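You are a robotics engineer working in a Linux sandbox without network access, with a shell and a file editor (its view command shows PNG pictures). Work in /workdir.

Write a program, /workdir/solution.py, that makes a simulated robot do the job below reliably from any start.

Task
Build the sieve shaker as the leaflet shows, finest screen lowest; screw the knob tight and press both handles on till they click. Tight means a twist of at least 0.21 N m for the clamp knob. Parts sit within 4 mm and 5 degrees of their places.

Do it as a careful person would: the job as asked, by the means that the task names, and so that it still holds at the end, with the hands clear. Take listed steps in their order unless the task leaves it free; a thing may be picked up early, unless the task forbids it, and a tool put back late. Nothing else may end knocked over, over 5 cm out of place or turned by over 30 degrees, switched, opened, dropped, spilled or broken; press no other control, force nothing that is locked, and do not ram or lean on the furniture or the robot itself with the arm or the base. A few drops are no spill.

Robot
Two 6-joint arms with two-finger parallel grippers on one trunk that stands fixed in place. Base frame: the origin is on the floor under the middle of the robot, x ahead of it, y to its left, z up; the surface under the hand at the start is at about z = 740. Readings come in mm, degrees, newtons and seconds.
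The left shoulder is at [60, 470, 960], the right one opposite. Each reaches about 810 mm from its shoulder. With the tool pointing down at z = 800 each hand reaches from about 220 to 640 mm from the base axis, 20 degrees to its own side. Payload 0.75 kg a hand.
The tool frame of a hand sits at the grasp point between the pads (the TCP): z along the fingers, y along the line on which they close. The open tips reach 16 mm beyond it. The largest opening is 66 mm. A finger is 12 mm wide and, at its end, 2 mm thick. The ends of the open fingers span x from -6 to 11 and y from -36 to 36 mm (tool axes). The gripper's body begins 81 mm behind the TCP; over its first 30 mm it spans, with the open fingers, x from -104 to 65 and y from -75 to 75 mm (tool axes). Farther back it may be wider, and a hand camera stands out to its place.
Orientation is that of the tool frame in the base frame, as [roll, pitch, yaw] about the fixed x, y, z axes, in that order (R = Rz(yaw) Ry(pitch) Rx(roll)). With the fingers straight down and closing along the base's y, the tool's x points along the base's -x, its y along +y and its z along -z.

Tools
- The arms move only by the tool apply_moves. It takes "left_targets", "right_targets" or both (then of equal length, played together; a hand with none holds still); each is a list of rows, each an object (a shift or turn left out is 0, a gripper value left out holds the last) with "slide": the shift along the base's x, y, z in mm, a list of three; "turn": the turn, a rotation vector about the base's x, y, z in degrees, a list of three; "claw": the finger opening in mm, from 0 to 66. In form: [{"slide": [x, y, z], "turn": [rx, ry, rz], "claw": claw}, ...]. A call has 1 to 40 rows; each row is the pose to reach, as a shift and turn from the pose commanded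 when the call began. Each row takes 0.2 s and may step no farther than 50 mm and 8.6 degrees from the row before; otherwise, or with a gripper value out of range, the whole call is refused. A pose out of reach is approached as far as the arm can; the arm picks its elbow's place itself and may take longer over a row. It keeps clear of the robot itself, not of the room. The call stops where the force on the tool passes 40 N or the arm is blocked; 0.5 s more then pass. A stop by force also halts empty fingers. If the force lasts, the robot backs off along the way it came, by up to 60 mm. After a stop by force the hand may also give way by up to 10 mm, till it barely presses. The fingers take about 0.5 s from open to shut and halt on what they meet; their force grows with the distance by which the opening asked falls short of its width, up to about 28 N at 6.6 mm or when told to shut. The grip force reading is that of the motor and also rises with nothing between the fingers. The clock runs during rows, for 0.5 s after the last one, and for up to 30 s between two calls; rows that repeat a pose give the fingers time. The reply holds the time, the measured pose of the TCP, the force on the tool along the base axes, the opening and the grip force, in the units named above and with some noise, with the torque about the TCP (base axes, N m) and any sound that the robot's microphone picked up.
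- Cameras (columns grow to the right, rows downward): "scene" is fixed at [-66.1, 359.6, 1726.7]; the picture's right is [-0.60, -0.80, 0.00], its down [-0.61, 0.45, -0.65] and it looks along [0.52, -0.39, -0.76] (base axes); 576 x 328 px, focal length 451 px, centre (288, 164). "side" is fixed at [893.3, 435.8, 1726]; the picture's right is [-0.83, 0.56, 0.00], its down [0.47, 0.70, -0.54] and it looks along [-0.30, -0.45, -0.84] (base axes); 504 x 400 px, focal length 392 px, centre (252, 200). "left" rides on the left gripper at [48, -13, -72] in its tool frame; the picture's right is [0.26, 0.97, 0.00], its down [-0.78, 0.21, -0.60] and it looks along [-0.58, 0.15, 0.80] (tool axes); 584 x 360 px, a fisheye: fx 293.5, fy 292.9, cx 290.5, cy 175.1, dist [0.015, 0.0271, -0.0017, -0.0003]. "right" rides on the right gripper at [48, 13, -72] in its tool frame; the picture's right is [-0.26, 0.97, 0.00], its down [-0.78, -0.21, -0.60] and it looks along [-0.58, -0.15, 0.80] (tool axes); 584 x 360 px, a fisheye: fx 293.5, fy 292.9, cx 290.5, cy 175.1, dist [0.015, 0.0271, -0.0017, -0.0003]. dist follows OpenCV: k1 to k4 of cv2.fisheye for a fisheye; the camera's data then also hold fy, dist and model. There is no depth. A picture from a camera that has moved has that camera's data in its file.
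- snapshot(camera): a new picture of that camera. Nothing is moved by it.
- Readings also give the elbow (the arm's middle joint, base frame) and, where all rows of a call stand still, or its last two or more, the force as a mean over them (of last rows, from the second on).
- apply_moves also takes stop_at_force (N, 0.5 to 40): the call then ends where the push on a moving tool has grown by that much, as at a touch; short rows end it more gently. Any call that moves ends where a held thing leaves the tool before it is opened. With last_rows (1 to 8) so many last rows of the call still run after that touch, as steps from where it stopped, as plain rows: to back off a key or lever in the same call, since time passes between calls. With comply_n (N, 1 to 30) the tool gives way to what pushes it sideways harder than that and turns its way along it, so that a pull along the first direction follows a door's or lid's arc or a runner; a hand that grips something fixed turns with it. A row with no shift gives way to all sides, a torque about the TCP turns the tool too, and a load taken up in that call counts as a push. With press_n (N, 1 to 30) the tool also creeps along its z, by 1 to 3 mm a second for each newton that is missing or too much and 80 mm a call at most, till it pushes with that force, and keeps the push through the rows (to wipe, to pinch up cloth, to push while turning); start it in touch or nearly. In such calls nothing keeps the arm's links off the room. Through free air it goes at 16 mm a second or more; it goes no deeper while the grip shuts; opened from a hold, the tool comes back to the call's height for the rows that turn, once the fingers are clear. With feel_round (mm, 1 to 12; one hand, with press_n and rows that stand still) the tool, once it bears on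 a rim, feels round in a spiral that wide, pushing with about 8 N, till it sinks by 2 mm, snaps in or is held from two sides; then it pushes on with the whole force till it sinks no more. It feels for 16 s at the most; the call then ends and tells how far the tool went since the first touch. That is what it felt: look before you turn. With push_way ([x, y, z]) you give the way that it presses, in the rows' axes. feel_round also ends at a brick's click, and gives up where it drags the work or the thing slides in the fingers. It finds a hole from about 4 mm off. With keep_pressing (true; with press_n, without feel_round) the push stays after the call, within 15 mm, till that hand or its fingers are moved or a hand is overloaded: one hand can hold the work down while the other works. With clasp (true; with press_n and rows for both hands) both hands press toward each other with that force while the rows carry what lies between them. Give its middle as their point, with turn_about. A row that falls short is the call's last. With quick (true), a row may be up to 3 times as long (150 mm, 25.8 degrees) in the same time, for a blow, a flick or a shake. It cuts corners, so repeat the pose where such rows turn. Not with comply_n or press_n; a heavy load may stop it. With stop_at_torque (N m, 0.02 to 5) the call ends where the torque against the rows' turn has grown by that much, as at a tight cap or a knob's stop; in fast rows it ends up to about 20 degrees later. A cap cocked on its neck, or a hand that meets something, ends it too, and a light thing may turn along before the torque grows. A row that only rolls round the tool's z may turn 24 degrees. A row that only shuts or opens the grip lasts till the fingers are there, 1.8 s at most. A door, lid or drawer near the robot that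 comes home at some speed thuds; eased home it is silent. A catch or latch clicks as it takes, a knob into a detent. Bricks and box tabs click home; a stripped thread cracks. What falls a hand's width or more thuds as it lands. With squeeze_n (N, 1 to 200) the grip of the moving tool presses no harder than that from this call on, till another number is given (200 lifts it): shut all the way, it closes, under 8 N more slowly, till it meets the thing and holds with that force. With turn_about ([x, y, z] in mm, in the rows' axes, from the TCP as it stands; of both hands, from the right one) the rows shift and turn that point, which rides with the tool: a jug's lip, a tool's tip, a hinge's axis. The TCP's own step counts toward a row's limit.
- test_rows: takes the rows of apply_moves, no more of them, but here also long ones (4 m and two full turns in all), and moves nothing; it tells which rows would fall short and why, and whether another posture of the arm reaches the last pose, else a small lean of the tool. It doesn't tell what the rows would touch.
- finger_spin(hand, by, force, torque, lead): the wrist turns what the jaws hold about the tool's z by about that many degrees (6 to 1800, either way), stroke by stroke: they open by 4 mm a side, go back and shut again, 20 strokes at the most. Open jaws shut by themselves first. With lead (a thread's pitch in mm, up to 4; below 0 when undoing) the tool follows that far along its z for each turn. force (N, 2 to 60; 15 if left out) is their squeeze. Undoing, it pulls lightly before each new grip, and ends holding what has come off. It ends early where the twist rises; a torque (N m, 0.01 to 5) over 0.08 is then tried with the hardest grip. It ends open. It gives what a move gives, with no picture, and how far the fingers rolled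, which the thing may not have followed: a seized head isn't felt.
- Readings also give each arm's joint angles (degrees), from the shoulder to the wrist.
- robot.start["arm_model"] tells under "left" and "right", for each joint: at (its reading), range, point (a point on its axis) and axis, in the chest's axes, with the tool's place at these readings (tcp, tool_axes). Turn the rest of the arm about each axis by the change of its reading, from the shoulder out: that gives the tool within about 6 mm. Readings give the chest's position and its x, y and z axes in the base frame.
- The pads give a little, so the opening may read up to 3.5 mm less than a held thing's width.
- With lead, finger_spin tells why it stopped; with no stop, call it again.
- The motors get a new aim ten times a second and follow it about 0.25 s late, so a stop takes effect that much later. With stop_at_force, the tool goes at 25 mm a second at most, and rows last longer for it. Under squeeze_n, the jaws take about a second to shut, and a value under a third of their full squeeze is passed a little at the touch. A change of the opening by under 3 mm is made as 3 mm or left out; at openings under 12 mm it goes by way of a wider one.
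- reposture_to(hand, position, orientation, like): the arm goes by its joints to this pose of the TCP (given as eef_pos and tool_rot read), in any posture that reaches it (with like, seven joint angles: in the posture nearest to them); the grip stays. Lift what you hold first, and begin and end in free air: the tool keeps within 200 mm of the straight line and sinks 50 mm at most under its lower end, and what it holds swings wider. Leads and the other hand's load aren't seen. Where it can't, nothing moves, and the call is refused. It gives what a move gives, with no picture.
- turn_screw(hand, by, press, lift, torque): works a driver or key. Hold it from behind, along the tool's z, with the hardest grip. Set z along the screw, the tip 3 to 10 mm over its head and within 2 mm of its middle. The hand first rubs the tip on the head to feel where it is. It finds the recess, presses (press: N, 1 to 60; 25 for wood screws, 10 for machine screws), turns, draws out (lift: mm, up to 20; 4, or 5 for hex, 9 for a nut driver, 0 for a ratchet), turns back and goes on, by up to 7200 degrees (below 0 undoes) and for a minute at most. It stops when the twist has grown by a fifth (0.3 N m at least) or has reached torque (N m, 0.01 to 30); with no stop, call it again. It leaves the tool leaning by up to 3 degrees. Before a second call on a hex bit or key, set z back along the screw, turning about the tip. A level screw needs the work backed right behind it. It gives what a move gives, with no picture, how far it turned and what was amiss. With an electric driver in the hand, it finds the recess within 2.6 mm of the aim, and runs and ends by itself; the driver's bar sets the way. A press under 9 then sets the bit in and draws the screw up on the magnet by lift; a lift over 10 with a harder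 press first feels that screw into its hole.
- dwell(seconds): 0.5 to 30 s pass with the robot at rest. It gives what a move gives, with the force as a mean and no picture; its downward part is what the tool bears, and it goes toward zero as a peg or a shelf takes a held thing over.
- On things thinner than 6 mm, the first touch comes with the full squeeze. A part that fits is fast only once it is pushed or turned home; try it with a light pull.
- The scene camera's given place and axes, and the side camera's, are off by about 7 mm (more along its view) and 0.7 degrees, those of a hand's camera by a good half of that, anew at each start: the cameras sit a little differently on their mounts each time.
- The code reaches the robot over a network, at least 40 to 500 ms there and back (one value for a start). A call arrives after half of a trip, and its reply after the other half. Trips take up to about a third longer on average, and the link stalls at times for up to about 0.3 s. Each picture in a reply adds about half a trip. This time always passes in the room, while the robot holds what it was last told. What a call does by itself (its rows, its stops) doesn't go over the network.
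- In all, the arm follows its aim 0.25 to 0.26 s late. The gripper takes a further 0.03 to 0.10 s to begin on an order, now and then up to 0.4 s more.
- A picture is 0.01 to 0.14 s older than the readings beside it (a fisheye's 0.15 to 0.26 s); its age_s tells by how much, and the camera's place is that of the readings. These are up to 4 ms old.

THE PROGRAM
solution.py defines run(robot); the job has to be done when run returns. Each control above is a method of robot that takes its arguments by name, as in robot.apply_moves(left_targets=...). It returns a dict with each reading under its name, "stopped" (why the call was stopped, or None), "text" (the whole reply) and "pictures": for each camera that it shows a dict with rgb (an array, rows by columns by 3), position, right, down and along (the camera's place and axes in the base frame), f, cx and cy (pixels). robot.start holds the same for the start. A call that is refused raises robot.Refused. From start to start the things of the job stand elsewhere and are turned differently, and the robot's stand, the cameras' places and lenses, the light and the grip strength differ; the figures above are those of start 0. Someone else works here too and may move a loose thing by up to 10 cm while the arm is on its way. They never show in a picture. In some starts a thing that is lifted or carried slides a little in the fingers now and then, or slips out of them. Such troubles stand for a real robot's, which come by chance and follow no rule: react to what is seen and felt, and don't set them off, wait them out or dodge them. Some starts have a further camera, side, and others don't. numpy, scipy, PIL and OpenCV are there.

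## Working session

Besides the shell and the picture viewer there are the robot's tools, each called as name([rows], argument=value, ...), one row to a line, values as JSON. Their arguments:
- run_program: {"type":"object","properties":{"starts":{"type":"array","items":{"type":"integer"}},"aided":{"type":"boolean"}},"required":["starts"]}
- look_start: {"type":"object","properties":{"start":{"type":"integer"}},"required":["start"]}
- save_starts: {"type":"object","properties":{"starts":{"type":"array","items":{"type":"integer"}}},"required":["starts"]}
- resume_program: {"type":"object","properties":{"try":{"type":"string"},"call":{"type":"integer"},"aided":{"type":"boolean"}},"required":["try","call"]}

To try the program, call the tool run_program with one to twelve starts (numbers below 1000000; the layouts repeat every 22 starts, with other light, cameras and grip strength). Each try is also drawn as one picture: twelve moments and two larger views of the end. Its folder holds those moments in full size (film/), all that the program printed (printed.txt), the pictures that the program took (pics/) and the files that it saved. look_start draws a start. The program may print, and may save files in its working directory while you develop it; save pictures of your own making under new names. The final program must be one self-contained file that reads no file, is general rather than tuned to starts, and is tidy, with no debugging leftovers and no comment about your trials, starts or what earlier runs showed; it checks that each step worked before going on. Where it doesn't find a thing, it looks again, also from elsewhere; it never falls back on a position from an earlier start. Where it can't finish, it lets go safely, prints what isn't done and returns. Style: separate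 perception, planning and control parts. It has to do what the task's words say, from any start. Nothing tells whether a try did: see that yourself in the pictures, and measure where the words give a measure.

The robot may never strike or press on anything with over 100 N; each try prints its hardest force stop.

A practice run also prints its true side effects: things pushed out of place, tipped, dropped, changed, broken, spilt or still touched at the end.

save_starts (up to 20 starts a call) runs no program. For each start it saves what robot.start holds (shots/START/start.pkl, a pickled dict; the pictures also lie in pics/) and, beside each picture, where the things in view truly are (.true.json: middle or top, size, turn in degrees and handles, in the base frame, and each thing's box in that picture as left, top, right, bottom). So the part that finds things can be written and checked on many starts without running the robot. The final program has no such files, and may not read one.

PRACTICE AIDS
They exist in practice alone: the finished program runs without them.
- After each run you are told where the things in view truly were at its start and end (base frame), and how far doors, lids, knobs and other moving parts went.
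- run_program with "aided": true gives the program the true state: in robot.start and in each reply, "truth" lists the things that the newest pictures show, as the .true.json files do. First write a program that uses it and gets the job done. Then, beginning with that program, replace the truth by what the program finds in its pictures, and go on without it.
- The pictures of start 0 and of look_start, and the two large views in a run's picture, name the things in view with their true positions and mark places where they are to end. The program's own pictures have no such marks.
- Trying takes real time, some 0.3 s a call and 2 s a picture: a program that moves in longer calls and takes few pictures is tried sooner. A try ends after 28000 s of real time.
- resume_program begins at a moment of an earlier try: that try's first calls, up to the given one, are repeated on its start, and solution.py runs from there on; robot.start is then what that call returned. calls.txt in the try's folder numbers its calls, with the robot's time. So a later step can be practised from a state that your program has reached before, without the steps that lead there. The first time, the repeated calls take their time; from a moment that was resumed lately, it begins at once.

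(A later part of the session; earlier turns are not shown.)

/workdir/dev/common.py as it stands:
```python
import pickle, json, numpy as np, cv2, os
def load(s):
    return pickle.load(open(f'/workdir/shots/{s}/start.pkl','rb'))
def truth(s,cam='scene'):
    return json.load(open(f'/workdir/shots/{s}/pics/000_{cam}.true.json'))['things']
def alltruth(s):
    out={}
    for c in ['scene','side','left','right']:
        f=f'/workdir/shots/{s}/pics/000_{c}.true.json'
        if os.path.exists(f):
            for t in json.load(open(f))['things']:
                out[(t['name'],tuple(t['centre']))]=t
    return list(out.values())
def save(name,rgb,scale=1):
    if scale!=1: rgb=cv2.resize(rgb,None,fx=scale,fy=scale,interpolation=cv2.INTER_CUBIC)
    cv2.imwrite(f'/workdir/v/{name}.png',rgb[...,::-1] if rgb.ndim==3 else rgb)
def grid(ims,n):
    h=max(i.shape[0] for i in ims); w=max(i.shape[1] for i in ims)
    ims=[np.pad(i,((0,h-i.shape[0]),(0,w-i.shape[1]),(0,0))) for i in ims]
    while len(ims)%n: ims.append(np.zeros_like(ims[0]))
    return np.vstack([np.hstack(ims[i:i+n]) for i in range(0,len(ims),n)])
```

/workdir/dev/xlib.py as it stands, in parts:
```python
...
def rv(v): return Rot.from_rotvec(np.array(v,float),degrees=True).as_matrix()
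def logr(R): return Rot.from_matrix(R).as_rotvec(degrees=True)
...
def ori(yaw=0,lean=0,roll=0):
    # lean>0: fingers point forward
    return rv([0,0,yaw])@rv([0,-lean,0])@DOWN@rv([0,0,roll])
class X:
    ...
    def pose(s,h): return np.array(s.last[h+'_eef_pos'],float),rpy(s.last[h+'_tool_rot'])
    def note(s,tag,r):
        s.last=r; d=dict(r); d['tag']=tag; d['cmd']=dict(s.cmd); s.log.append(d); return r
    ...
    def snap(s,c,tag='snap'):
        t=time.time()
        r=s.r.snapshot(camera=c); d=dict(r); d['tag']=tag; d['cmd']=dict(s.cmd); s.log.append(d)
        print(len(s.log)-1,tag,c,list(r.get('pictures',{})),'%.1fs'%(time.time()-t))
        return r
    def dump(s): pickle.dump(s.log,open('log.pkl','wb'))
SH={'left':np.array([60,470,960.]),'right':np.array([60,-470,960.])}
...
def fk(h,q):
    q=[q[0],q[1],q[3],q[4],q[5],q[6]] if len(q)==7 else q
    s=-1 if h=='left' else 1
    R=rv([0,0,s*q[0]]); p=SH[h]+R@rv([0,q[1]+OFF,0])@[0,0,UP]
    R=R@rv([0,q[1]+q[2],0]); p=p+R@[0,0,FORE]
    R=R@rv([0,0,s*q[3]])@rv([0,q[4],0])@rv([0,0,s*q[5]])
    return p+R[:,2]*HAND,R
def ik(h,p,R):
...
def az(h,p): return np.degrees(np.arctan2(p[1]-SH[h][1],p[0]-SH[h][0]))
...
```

View /workdir/v/a.png

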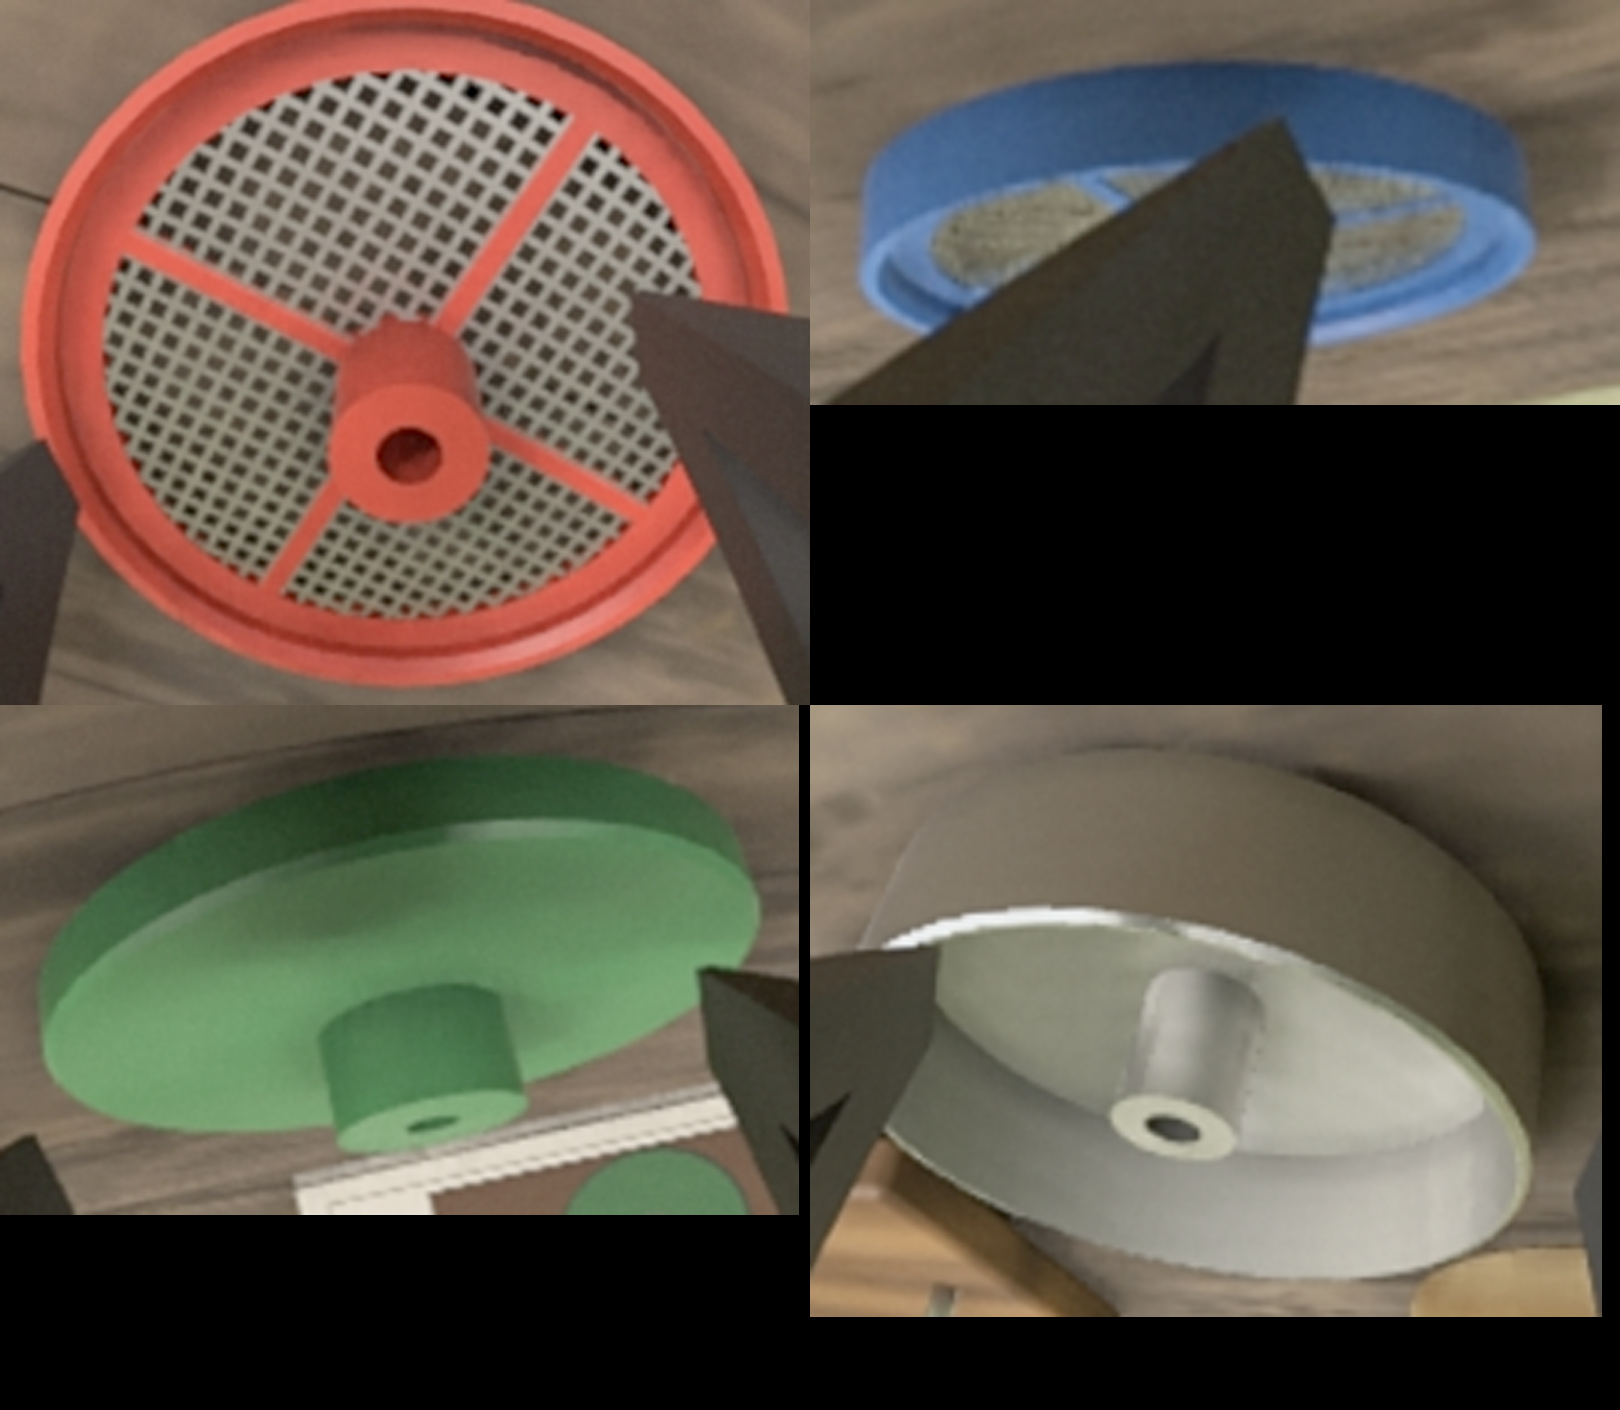

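View /workdir/v/b.png

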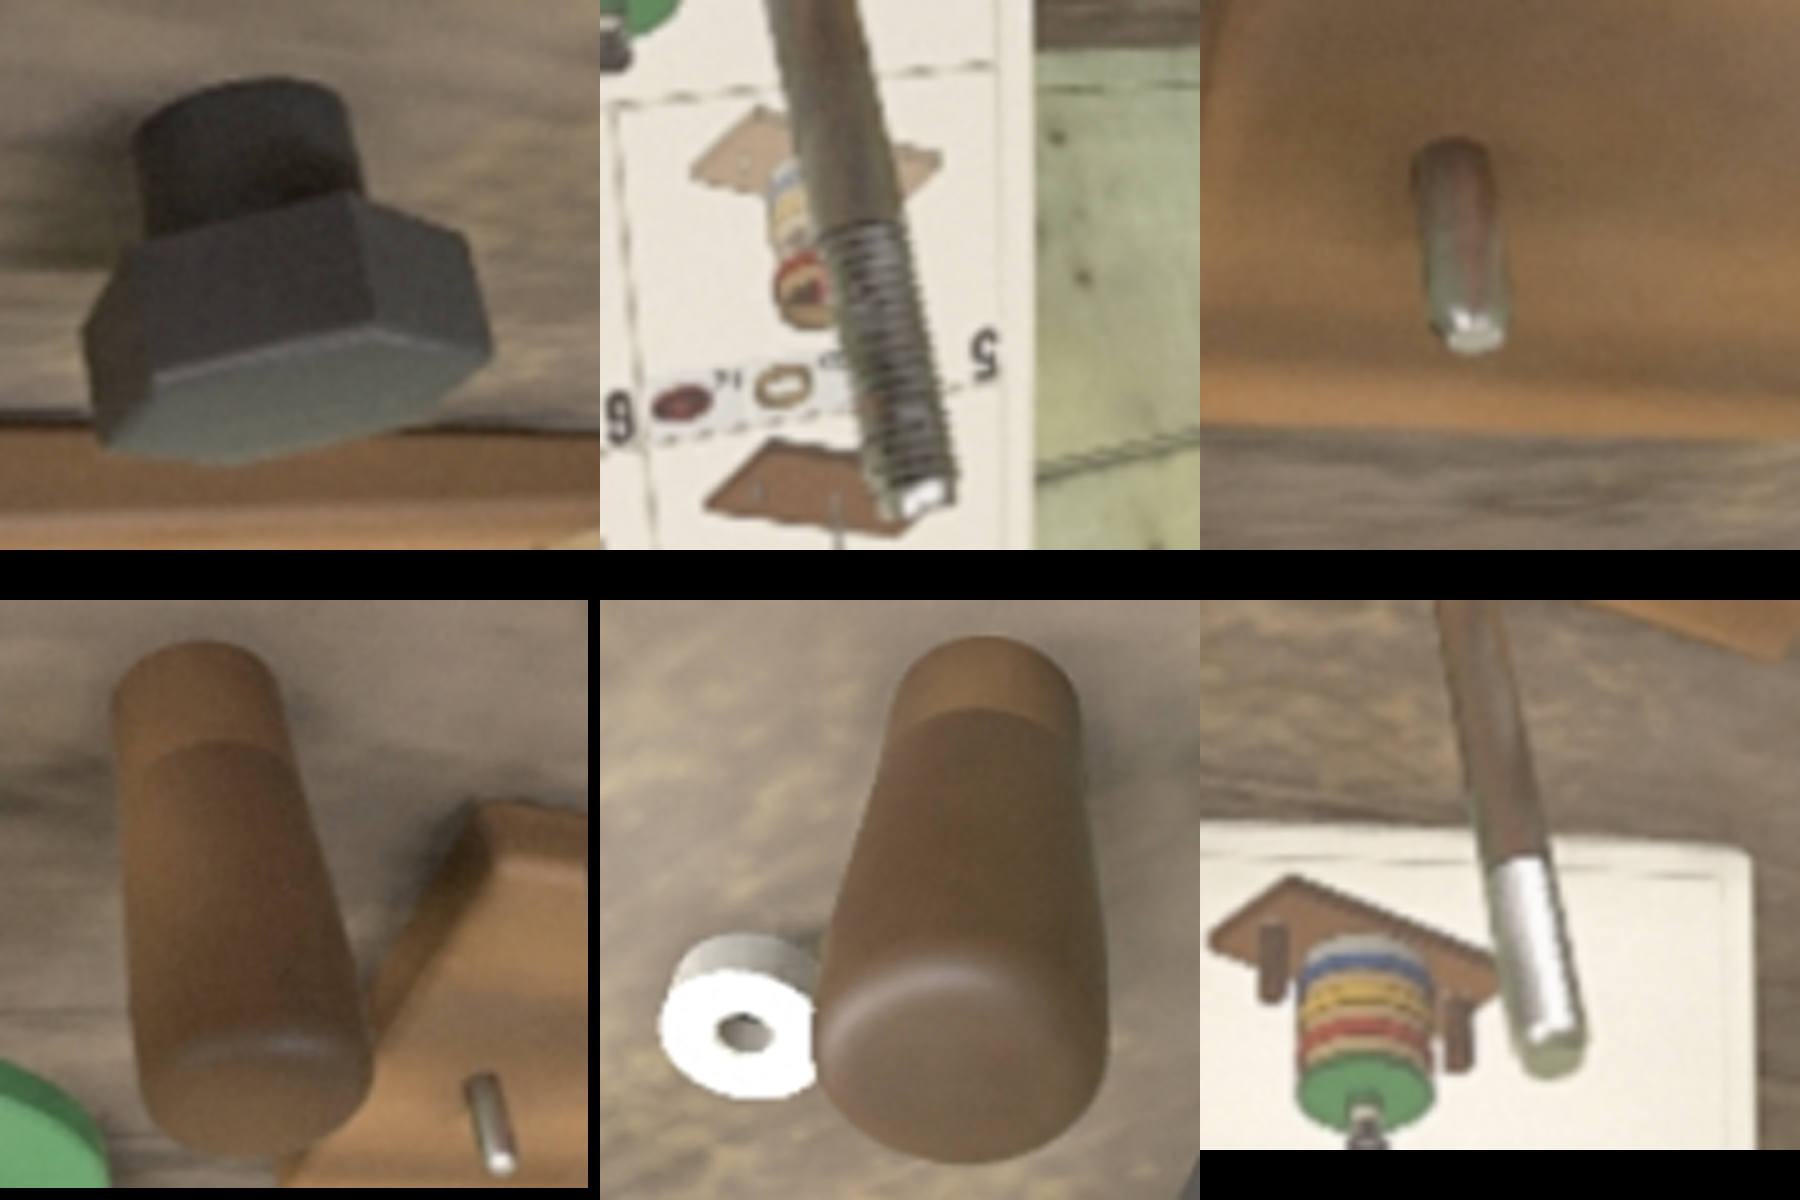

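```bash
cd /workdir; cat >> dev/xlib.py <<'E'
def ikp(h,p,R):
    q=ik(h,p,R)
    if q is None: return None
    if q[4]<0:
        q[4]=-q[4]; q[3]-=180*np.sign(q[3]); q[5]-=180*np.sign(q[5])
    return q
def good(q): return q is not None and -40<q[1]<66 and 32<q[2]<165 and 16<q[4]<115 and abs(q[3])<120 and abs(q[5])<165
def home(x,h):
    p,R=x.pose(h); R=ori(0,0)
    r=x.r.reposture_to(hand=h,position=p.tolist(),orientation=Rot.from_matrix(R).as_euler('xyz',degrees=True).tolist(),like=x.last[h+'_joint angles'])
    x.cmd[h]=(p,R); x.note('home',r); print('home',r['t'],x.pose(h)[0]-p,logr(x.pose(h)[1]@R.T))
def path(x,h,poses,claw=None,hold=2,tag='path',quiet=False,**kw):
    while poses:
        p0,R0=x.cmd[h]; part,poses=poses[:36],poses[36:]
        if not poses: part=part+[part[-1]]*hold
        rows=[dict(slide=(p-p0).tolist(),turn=logr(R@R0.T).tolist()) for p,R in part]
        if claw is not None:
            for r in rows: r['claw']=claw
        r=x.r.apply_moves(**{h+'_targets':rows},**kw); x.cmd[h]=part[-1]; x.note(tag,r); x.log[-1]['rows']=(h,part)
        odd=[l for l in r['text'].split('\n') if 'reach' in l or 'leant' in l or 'sound' in l or 'heard' in l]
        if odd or r['stopped']: print(len(x.log)-1,tag,odd,r['stopped'])
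    return r
def jgo(x,h,p,R,step=35,astep=7,**kw):
    p=np.array(p,float); p0,R0=x.cmd[h]; q0=ikp(h,p0,R0); q1=ikp(h,p,R)
    n=1
    while True:
        ps=[(p0,R0)]+[fk(h,q0+(q1-q0)*k/n) for k in range(1,n)]+[(p,R)]
        if all(np.linalg.norm(a[0]-b[0])<step and np.linalg.norm(logr(a[1]@b[1].T))<astep for a,b in zip(ps,ps[1:])) and abs(q1-q0).max()/n<10: break
        n+=1
    return path(x,h,ps[1:],**kw)
def line(x,h,p,R=None,step=30,astep=6,**kw):
    p0,R0=x.cmd[h]; R=R0 if R is None else R; d=np.array(p,float)-p0; w=logr(R@R0.T)
    n=int(max(1,np.ceil(np.linalg.norm(d)/step),np.ceil(np.linalg.norm(w)/astep)))
    return path(x,h,[(p0+d*k/n,rv(w*k/n)@R0) for k in range(1,n+1)],**kw)
def body(h):
    s=1 if h=='right' else -1
    B=[(0,y*36,12,6) for y in(-1,1)]+[(0,y*42,z,14) for y in(-1,1) for z in(-15,-40)]+[(0,y*48,-65,22) for y in(-1,1)]
    B+=[(0,y,-100,32) for y in(-55,-20,20,55)]+[(-87,0,-115,32),(53,13*s,-80,16),(0,0,-140,38),(0,0,-190,38)]
    return np.array(B,float)
def clear(h,p,R,things):
    B=body(h); P=B[:,:3]@R.T+p; m=(P[:,2]-B[:,3]-740).min()
    for t in things:
        c=t['centre']; cyl=[(t['size'][0]/2,t['foot_top_z'][1])] if 'base' not in t['name'] else [(5,935),(135,780)]
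        if 'leaflet' in t['name']: continue
        for r,z in cyl:
            m=min(m,(np.hypot(np.maximum(np.hypot(*(P[:,:2]-c[:2]).T)-r,0),np.maximum(P[:,2]-z,0))-B[:,3]).min())
    return min(m,(740-P[:,0]-B[:,3]+0.4*(P[:,2]-740)).min()+20)
E
cat > dev/x1.py <<'E'
def run(robot):
    x=X(robot); rng=np.random.default_rng(1)
    T=robot.start['truth']; T=T if isinstance(T,list) else T['things']
    print(len(T))
    try:
        home(x,'left'); home(x,'right')
        for h,other in(('right','left'),('left','right')):
            sg=1 if other=='left' else -1
            jgo(x,other,x.cmd[other][0]*[1,1,0]+[0,0,1080],ori(0,0))
            jgo(x,other,[300,sg*520,1080],ori(0,0))
            own=[t for t in T if np.hypot(*(t['centre']-SH[h])[:2])<(750 if 'base' not in t['name'] else 900)]
            own+=[t for t in own if 'base' in t['name']]*3
            for t in own:
              for rep in range(3):
                for it in range(300):
                    tgt=np.array(t['centre'],float); base='base' in t['name']
                    if base: tgt[2]=rng.uniform(760,900)
                    R=ori(az(h,tgt)+rng.uniform(-100,100),rng.uniform(0,15) if rep==0 and it<100 else rng.uniform(15,60),rng.uniform(-30,30))
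                    p=tgt-R[:,2]*(rng.uniform(100,220) if base else rng.uniform(45,110))+R[:,0]*8
                    if not good(ikp(h,p,R)) or clear(h,p,R,T)<25: continue
                    p0,R0=x.cmd[h]; done=False
                    for up in(0,60,140,220):
                        way=[(p0,R0),(p0+[0,0,up],R0),(p+[0,0,up],R),(p,R)]; Q=[ikp(h,*w) for w in way]
                        if all(good(q) for q in Q) and all(clear(h,*fk(h,a+(b-a)*k),T)>20 for a,b in zip(Q,Q[1:]) for k in np.linspace(0,1,15)):
                            for w in (way[1:] if up else way[3:]): jgo(x,h,*w,hold=3 if w is way[3] else 0)
                            x.snap(h,t['name']); done=True; break
                    if done: break
            for w in (50,35,20,8,0,66):
                path(x,h,[x.cmd[h]],claw=w,hold=4); x.snap(h,'w%d'%w)
            p0,R0=x.cmd[h]; jgo(x,h,p0+(SH[h]-p0)*[.15,.15,0]+[0,0,100],R0)
    finally:
        x.dump()
E
cat dev/xlib.py dev/x1.py > solution.py
```

```text
(no output)
```

run_program(starts=[0,1,2,3], aided=true)

```text
start 0: the program ran to its end; ended at 328 s after 202 calls; force stops 0; side effects: none; picture: runs/005_start0/film.png
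truly, at the start (base frame, mm): shaker base middle [570.0, -106.0, 837.0], turned -95.0 degrees; catch pan middle [485.0, 127.0, 755.0], turned -57.0 degrees; fine screen middle [716.0, -507.0, 755.0], turned -94.0 degrees; wooden hoop middle [736.0, 308.0, 755.0], turned -90.0 degrees; medium screen middle [530.0, 342.0, 755.0], turned -95.0 degrees; wooden hoop middle [412.0, -500.0, 755.0], turned -95.0 degrees; coarse screen middle [357.0, -231.0, 755.0], turned -98.0 degrees; wooden hoop middle [643.0, 171.0, 755.0], turned -102.0 degrees; shaker cover middle [631.0, -335.0, 754.0], turned -93.0 degrees; thick washer middle [427.0, -44.0, 745.0], turned -98.0 degrees; clamp knob middle [429.0, -125.0, 754.0], turned -78.0 degrees; wooden handle middle [405.0, 17.0, 776.0], turned -69.0 degrees; wooden handle middle [486.0, -274.0, 776.0], turned -79.0 degrees
truly, at the end (base frame, mm): shaker base middle [570.0, -106.0, 837.0], turned -95.0 degrees; catch pan middle [485.0, 127.0, 755.0], turned -57.0 degrees; fine screen middle [766.0, -523.0, 755.0], turned -95.0 degrees; wooden hoop middle [736.0, 308.0, 755.0], turned -90.0 degrees; medium screen middle [530.0, 342.0, 755.0], turned -95.0 degrees; wooden hoop middle [412.0, -500.0, 755.0], turned -95.0 degrees; coarse screen middle [357.0, -231.0, 755.0], turned -98.0 degrees; wooden hoop middle [643.0, 171.0, 755.0], turned -102.0 degrees; shaker cover middle [631.0, -335.0, 754.0], turned -93.0 degrees; thick washer middle [427.0, -44.0, 745.0], turned -98.0 degrees; clamp knob middle [429.0, -125.0, 754.0], turned -78.0 degrees; wooden handle middle [405.0, 17.0, 776.0], turned -69.0 degrees; wooden handle middle [486.0, -274.0, 776.0], turned -79.0 degrees
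['right'] 1.9s
37 coarse screen right ['right'] 1.3s
39 coarse screen right ['right'] 1.6s
41 coarse screen right ['right'] 1.4s
45 shaker cover right ['right'] 0.9s
47 shaker cover right ['right'] 1.5s
49 shaker cover right ['right'] 1.1s
53 thick washer right ['right'] 1.1s
55 thick washer right ['right'] 1.5s
57 thick washer right ['right'] 1.0s
61 clamp knob right ['right'] 1.1s
63 clamp knob right ['right'] 1.1s
65 clamp knob right ['right'] 1.5s
69 wooden handle right ['right'] 1.2s
71 wooden handle right ['right'] 1.1s
73 wooden handle right ['right'] 1.5s
75 wooden handle right ['right'] 1.2s
77 wooden handle right ['right'] 1.7s
79 wooden handle right ['right'] 1.4s
81 shaker base right ['right'] 1.2s
83 shaker base right ['right'] 1.2s
85 shaker base right ['right'] 1.1s
87 shaker base right ['right'] 1.2s
89 shaker base right ['right'] 1.2s
91 shaker base right ['right'] 1.2s
93 shaker base right ['right'] 1.3s
95 shaker base right ['right'] 1.0s
97 shaker base right ['right'] 1.0s
99 w50 right ['right'] 1.1s
101 w35 right ['right'] 1.1s
103 w20 right ['right'] 0.9s
105 w8 right ['right'] 1.0s
107 w0 right ['right'] 1.0s
109 w66 right ['right'] 1.0s
114 shaker base left ['left'] 1.8s
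116 shaker base left ['left'] 1.6s
118 shaker base left ['left'] 1.7s
120 catch pan left ['left'] 2.2s
122 catch pan left ['left'] 1.3s
124 catch pan left ['left'] 1.2s
126 wooden hoop left ['left'] 1.3s
128 wooden hoop left ['left'] 1.1s
130 wooden hoop left ['left'] 0.9s
132 medium screen left ['left'] 1.1s
134 medium screen left ['left'] 0.9s
136 medium screen left ['left'] 1.3s
138 wooden hoop left ['left'] 0.9s
140 wooden hoop left ['left'] 0.9s
142 wooden hoop left ['left'] 0.8s
146 thick washer left ['left'] 1.2s
150 thick washer left ['left'] 0.9s
152 thick washer left ['left'] 0.9s
156 clamp knob left ['left'] 1.1s
158 clamp knob left ['left'] 1.0s
162 clamp knob left ['left'] 0.9s
166 wooden handle left ['left'] 1.0s
168 wooden handle left ['left'] 1.0s
170 wooden handle left ['left'] 1.3s
172 shaker base left ['left'] 1.2s
174 shaker base left ['left'] 1.1s
176 shaker base left ['left'] 1.0s
178 shaker base left ['left'] 1.0s
180 shaker base left ['left'] 0.9s
182 shaker base left ['left'] 0.9s
184 shaker base left ['left'] 1.0s
186 shaker base left ['left'] 0.9s
188 shaker base left ['left'] 1.0s
190 w50 left ['left'] 1.0s
192 w35 left ['left'] 1.0s
194 w20 left ['left'] 1.0s
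196 w8 left ['left'] 1.0s
198 w0 left ['left'] 1.0s
200 w66 left ['left'] 0.9s

start 1: the program ran to its end; ended at 402 s after 213 calls; force stops 0; side effects: none; picture: runs/005_start1/film.png
truly, at the start (base frame, mm): shaker base middle [594.0, -84.0, 837.0], turned -76.0 degrees; catch pan middle [408.0, 140.0, 755.0], turned -107.0 degrees; fine screen middle [600.0, -494.0, 755.0], turned -83.0 degrees; wooden hoop middle [727.0, 319.0, 755.0], turned -99.0 degrees; medium screen middle [539.0, 329.0, 755.0], turned -92.0 degrees; wooden hoop middle [400.0, -503.0, 755.0], turned -108.0 degrees; coarse screen middle [414.0, -326.0, 755.0], turned -86.0 degrees; wooden hoop middle [602.0, 137.0, 755.0], turned -105.0 degrees; shaker cover middle [643.0, -345.0, 754.0], turned -91.0 degrees; thick washer middle [415.0, -71.0, 745.0], turned -119.0 degrees; clamp knob middle [415.0, -138.0, 754.0], turned -91.0 degrees; wooden handle middle [418.0, -11.0, 776.0], turned -126.0 degrees; wooden handle middle [460.0, -222.0, 776.0], turned -99.0 degrees
truly, at the end (base frame, mm): shaker base middle [594.0, -84.0, 837.0], turned -76.0 degrees; catch pan middle [408.0, 140.0, 755.0], turned -107.0 degrees; fine screen middle [600.0, -494.0, 755.0], turned -83.0 degrees; wooden hoop middle [727.0, 319.0, 755.0], turned -99.0 degrees; medium screen middle [539.0, 329.0, 755.0], turned -92.0 degrees; wooden hoop middle [400.0, -503.0, 755.0], turned -108.0 degrees; coarse screen middle [414.0, -326.0, 755.0], turned -86.0 degrees; wooden hoop middle [602.0, 137.0, 755.0], turned -105.0 degrees; shaker cover middle [643.0, -345.0, 754.0], turned -91.0 degrees; thick washer middle [415.0, -71.0, 745.0], turned -119.0 degrees; clamp knob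 middle [415.0, -138.0, 754.0], turned -91.0 degrees; wooden handle middle [418.0, -11.0, 776.0], turned -126.0 degrees; wooden handle middle [460.0, -222.0, 776.0], turned -99.0 degrees; shaker leaflet middle [821.0, -77.0, 873.0], turned -88.0 degrees
een right ['right'] 1.9s
35 coarse screen right ['right'] 1.2s
37 shaker cover right ['right'] 1.3s
41 shaker cover right ['right'] 1.1s
46 shaker cover right ['right'] 2.2s
50 thick washer right ['right'] 1.7s
54 thick washer right ['right'] 4.4s
56 thick washer right ['right'] 1.2s
58 clamp knob right ['right'] 1.4s
60 clamp knob right ['right'] 3.8s
62 clamp knob right ['right'] 2.2s
66 wooden handle right ['right'] 1.0s
68 wooden handle right ['right'] 1.4s
72 wooden handle right ['right'] 1.4s
76 wooden handle right ['right'] 1.3s
80 wooden handle right ['right'] 1.5s
84 wooden handle right ['right'] 1.3s
86 shaker base right ['right'] 1.4s
88 shaker base right ['right'] 1.3s
90 shaker base right ['right'] 1.5s
92 shaker base right ['right'] 2.4s
94 shaker base right ['right'] 1.4s
96 shaker base right ['right'] 1.9s
98 shaker base right ['right'] 2.4s
100 shaker base right ['right'] 1.6s
102 shaker base right ['right'] 1.7s
104 w50 right ['right'] 2.0s
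106 w35 right ['right'] 1.3s
108 w20 right ['right'] 1.6s
110 w8 right ['right'] 1.2s
112 w0 right ['right'] 1.2s
114 w66 right ['right'] 1.4s
119 shaker base left ['left'] 1.1s
121 shaker base left ['left'] 1.1s
123 shaker base left ['left'] 1.0s
125 catch pan left ['left'] 1.4s
129 catch pan left ['left'] 1.1s
133 catch pan left ['left'] 1.2s
135 wooden hoop left ['left'] 1.2s
139 wooden hoop left ['left'] 1.1s
143 wooden hoop left ['left'] 1.1s
145 medium screen left ['left'] 1.1s
147 medium screen left ['left'] 1.4s
149 medium screen left ['left'] 1.3s
151 wooden hoop left ['left'] 1.2s
153 wooden hoop left ['left'] 1.2s
157 wooden hoop left ['left'] 1.0s
161 thick washer left ['left'] 1.1s
165 thick washer left ['left'] 1.2s
167 thick washer left ['left'] 1.2s
169 clamp knob left ['left'] 1.1s
170 path ['the left wrist leant on something, up to 8 N'] None
171 clamp knob left ['left'] 1.3s
173 clamp knob left ['left'] 1.1s
177 wooden handle left ['left'] 1.1s
179 wooden handle left ['left'] 1.1s
181 wooden handle left ['left'] 1.1s
183 shaker base left ['left'] 1.0s
185 shaker base left ['left'] 3.4s
187 shaker base left ['left'] 1.2s
189 shaker base left ['left'] 1.0s
191 shaker base left ['left'] 1.2s
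193 shaker base left ['left'] 1.1s
195 shaker base left ['left'] 1.0s
197 shaker base left ['left'] 1.2s
199 shaker base left ['left'] 1.0s
201 w50 left ['left'] 1.1s
203 w35 left ['left'] 1.0s
205 w20 left ['left'] 1.0s
207 w8 left ['left'] 1.1s
209 w0 left ['left'] 1.0s
211 w66 left ['left'] 1.1s

start 2: the program ran to its end; ended at 382 s after 204 calls; force stops 0; side effects: none; picture: runs/005_start2/film.png
truly, at the start (base frame, mm): shaker base middle [589.0, -117.0, 837.0], turned -81.0 degrees; catch pan middle [440.0, 96.0, 755.0], turned -89.0 degrees; fine screen middle [618.0, -517.0, 755.0], turned -95.0 degrees; wooden hoop middle [650.0, 304.0, 755.0], turned -121.0 degrees; medium screen middle [414.0, 263.0, 755.0], turned -93.0 degrees; wooden hoop middle [445.0, -472.0, 755.0], turned -87.0 degrees; coarse screen middle [468.0, -332.0, 755.0], turned -86.0 degrees; wooden hoop middle [590.0, 116.0, 755.0], turned -87.0 degrees; shaker cover middle [648.0, -343.0, 754.0], turned -85.0 degrees; thick washer middle [469.0, -28.0, 745.0], turned -114.0 degrees; clamp knob middle [457.0, -139.0, 754.0], turned -98.0 degrees; wooden handle middle [393.0, -110.0, 776.0], turned -110.0 degrees; wooden handle middle [403.0, -191.0, 776.0], turned -109.0 degrees
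truly, at the end (base frame, mm): shaker base middle [589.0, -117.0, 837.0], turned -81.0 degrees; catch pan middle [440.0, 96.0, 755.0], turned -89.0 degrees; fine screen middle [618.0, -517.0, 755.0], turned -95.0 degrees; wooden hoop middle [650.0, 304.0, 755.0], turned -121.0 degrees; medium screen middle [506.0, 268.0, 755.0], turned -93.0 degrees; wooden hoop middle [445.0, -472.0, 755.0], turned -87.0 degrees; coarse screen middle [468.0, -332.0, 755.0], turned -86.0 degrees; wooden hoop middle [590.0, 116.0, 755.0], turned -87.0 degrees; shaker cover middle [648.0, -343.0, 754.0], turned -85.0 degrees; thick washer middle [469.0, -28.0, 745.0], turned -114.0 degrees; clamp knob middle [457.0, -139.0, 754.0], turned -98.0 degrees; wooden handle middle [393.0, -110.0, 776.0], turned -110.0 degrees; wooden handle middle [403.0, -191.0, 776.0], turned -109.0 degrees; shaker leaflet middle [836.0, -67.0, 873.0], turned -89.0 degrees
['right'] 1.4s
39 coarse screen right ['right'] 1.3s
41 shaker cover right ['right'] 1.6s
43 shaker cover right ['right'] 3.6s
47 shaker cover right ['right'] 1.2s
51 thick washer right ['right'] 1.3s
53 thick washer right ['right'] 1.3s
55 thick washer right ['right'] 1.1s
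59 clamp knob right ['right'] 1.0s
61 clamp knob right ['right'] 1.0s
65 clamp knob right ['right'] 1.5s
67 wooden handle right ['right'] 2.7s
69 wooden handle right ['right'] 1.1s
71 wooden handle right ['right'] 1.1s
73 wooden handle right ['right'] 1.1s
75 wooden handle right ['right'] 1.5s
77 wooden handle right ['right'] 1.1s
79 shaker base right ['right'] 1.5s
81 shaker base right ['right'] 1.3s
83 shaker base right ['right'] 1.4s
85 shaker base right ['right'] 1.2s
87 shaker base right ['right'] 1.2s
89 shaker base right ['right'] 1.3s
91 shaker base right ['right'] 1.1s
93 shaker base right ['right'] 1.6s
95 shaker base right ['right'] 1.7s
97 w50 right ['right'] 1.5s
99 w35 right ['right'] 2.4s
101 w20 right ['right'] 1.5s
103 w8 right ['right'] 2.0s
105 w0 right ['right'] 2.5s
107 w66 right ['right'] 1.5s
112 shaker base left ['left'] 1.2s
114 shaker base left ['left'] 1.3s
116 shaker base left ['left'] 1.3s
118 catch pan left ['left'] 1.0s
120 catch pan left ['left'] 1.1s
122 catch pan left ['left'] 1.0s
124 wooden hoop left ['left'] 1.1s
126 wooden hoop left ['left'] 1.2s
128 wooden hoop left ['left'] 1.0s
130 medium screen left ['left'] 1.1s
134 medium screen left ['left'] 1.0s
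136 medium screen left ['left'] 1.3s
138 wooden hoop left ['left'] 1.2s
140 wooden hoop left ['left'] 1.2s
142 wooden hoop left ['left'] 1.2s
144 thick washer left ['left'] 1.1s
146 thick washer left ['left'] 1.1s
148 thick washer left ['left'] 1.2s
152 clamp knob left ['left'] 1.1s
154 clamp knob left ['left'] 1.1s
158 wooden handle left ['left'] 1.3s
160 wooden handle left ['left'] 1.0s
162 wooden handle left ['left'] 1.0s
166 wooden handle left ['left'] 1.1s
168 wooden handle left ['left'] 1.2s
170 wooden handle left ['left'] 1.1s
174 shaker base left ['left'] 1.3s
176 shaker base left ['left'] 1.1s
178 shaker base left ['left'] 1.1s
180 shaker base left ['left'] 1.1s
182 shaker base left ['left'] 1.0s
184 shaker base left ['left'] 3.2s
186 shaker base left ['left'] 1.2s
188 shaker base left ['left'] 1.0s
190 shaker base left ['left'] 1.0s
192 w50 left ['left'] 1.0s
194 w35 left ['left'] 1.4s
196 w20 left ['left'] 1.0s
198 w8 left ['left'] 1.0s
200 w0 left ['left'] 1.1s
202 w66 left ['left'] 1.1s

start 3: the program crashed; ended at 2 s after 2 calls; force stops 0; side effects: none; picture: runs/005_start3/film.png
truly, at the start (base frame, mm): shaker base middle [566.0, -122.0, 837.0], turned -89.0 degrees; catch pan middle [365.0, 88.0, 755.0], turned -102.0 degrees; fine screen middle [629.0, -540.0, 755.0], turned -109.0 degrees; wooden hoop middle [726.0, 278.0, 755.0], turned -97.0 degrees; medium screen middle [362.0, 252.0, 755.0], turned -97.0 degrees; wooden hoop middle [454.0, -507.0, 755.0], turned -96.0 degrees; coarse screen middle [427.0, -354.0, 755.0], turned -86.0 degrees; wooden hoop middle [635.0, 103.0, 755.0], turned -116.0 degrees; shaker cover middle [639.0, -343.0, 754.0], turned -87.0 degrees; thick washer middle [469.0, -105.0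, 745.0], turned -89.0 degrees; clamp knob middle [455.0, -159.0, 754.0], turned -69.0 degrees; wooden handle middle [490.0, 87.0, 776.0], turned -65.0 degrees; wooden handle middle [531.0, -295.0, 776.0], turned -105.0 degrees
truly, at the end (base frame, mm): shaker base middle [566.0, -122.0, 837.0], turned -89.0 degrees; catch pan middle [365.0, 88.0, 755.0], turned -102.0 degrees; fine screen middle [629.0, -540.0, 755.0], turned -109.0 degrees; wooden hoop middle [726.0, 278.0, 755.0], turned -97.0 degrees; medium screen middle [362.0, 252.0, 755.0], turned -97.0 degrees; wooden hoop middle [454.0, -507.0, 755.0], turned -96.0 degrees; coarse screen middle [427.0, -354.0, 755.0], turned -86.0 degrees; wooden hoop middle [635.0, 103.0, 755.0], turned -116.0 degrees; shaker cover middle [639.0, -343.0, 754.0], turned -87.0 degrees; thick washer middle [469.0, -105.0, 745.0], turned -89.0 degrees; clamp knob middle [455.0, -159.0, 754.0], turned -69.0 degrees; wooden handle middle [490.0, 87.0, 776.0], turned -65.0 degrees; wooden handle middle [531.0, -295.0, 776.0], turned -105.0 degrees
13
home 0.8 [ -0.1   0.6 -11.9] [ 1.20207216  0.79682744 -0.30836174]
home 1.7 [ 0.   0.2 -5.5] [-0.60043237  0.49947171  0.10261645]
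Traceback (most recent call last):
  File "solution.py", line 118, in run
    jgo(x,other,x.cmd[other][0]*[1,1,0]+[0,0,1080],ori(0,0))
    ~~~^^^^^^^^^^^^^^^^^^^^^^^^^^^^^^^^^^^^^^^^^^^^^^^^^^^^^
  File "solution.py", line 89, in jgo
    ps=[(p0,R0)]+[fk(h,q0+(q1-q0)*k/n) for k in range(1,n)]+[(p,R)]
                           ~~^~~
TypeError: unsupported operand type(s) for -: 'NoneType' and 'float'
```

```bash
cd /workdir/dev; cat >> common.py <<'E'
def gam(a,p=0.7): return (255*(a/255.)**p).astype(np.uint8)
def runlog(name): return pickle.load(open(f'/workdir/runs/{name}/log.pkl','rb'))
E
python3 -c "
from common import *
L=runlog('005_start0')
A=np.array([r['pictures']['right']['rgb'] for r in L if 'right' in r.get('pictures',{}) and not r['tag'].startswith('w') or (r['tag'].startswith('wood') and 'right' in r.get('pictures',{}))])
m=A.mean(0); print(A.shape, L[99]['truth'][0], L[99].keys())
im=cv2.resize(gam(np.clip(m*1.8,0,255),0.8),None,fx=3,fy=3,interpolation=cv2.INTER_CUBIC)
for x in range(0,584,50): cv2.putText(im,str(x),(x*3,12),0,0.5,(255,255,0)); cv2.line(im,(x*3+1,0),(x*3+1,30),(255,255,0))
for y in range(0,360,50): cv2.putText(im,str(y),(0,y*3),0,0.5,(255,255,0)); cv2.line(im,(0,y*3+1),(30,y*3+1),(255,255,0))
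save('a',im)
save('b',grid([gam(L[i]['pictures']['right']['rgb'],0.5) for i in (99,101,103,107)],2),1.5)
print([L[i-1]['right_width'] for i in (99,101,103,105,107)])
"
```

```text
(39, 360, 584, 3) {'name': 'shaker base', 'centre': [570.0, -106.0, 837.0], 'size': [250.0, 125.0, 195.0], 'yaw': -95.0, 'tilt': 0, 'foot_top_z': [740.0, 935.0]} dict_keys(['stopped', 'text', 'taken', 'truth', 'pictures', 'tag', 'cmd'])
[49.9, 34.9, 19.9, 7.9, 0.0]
```

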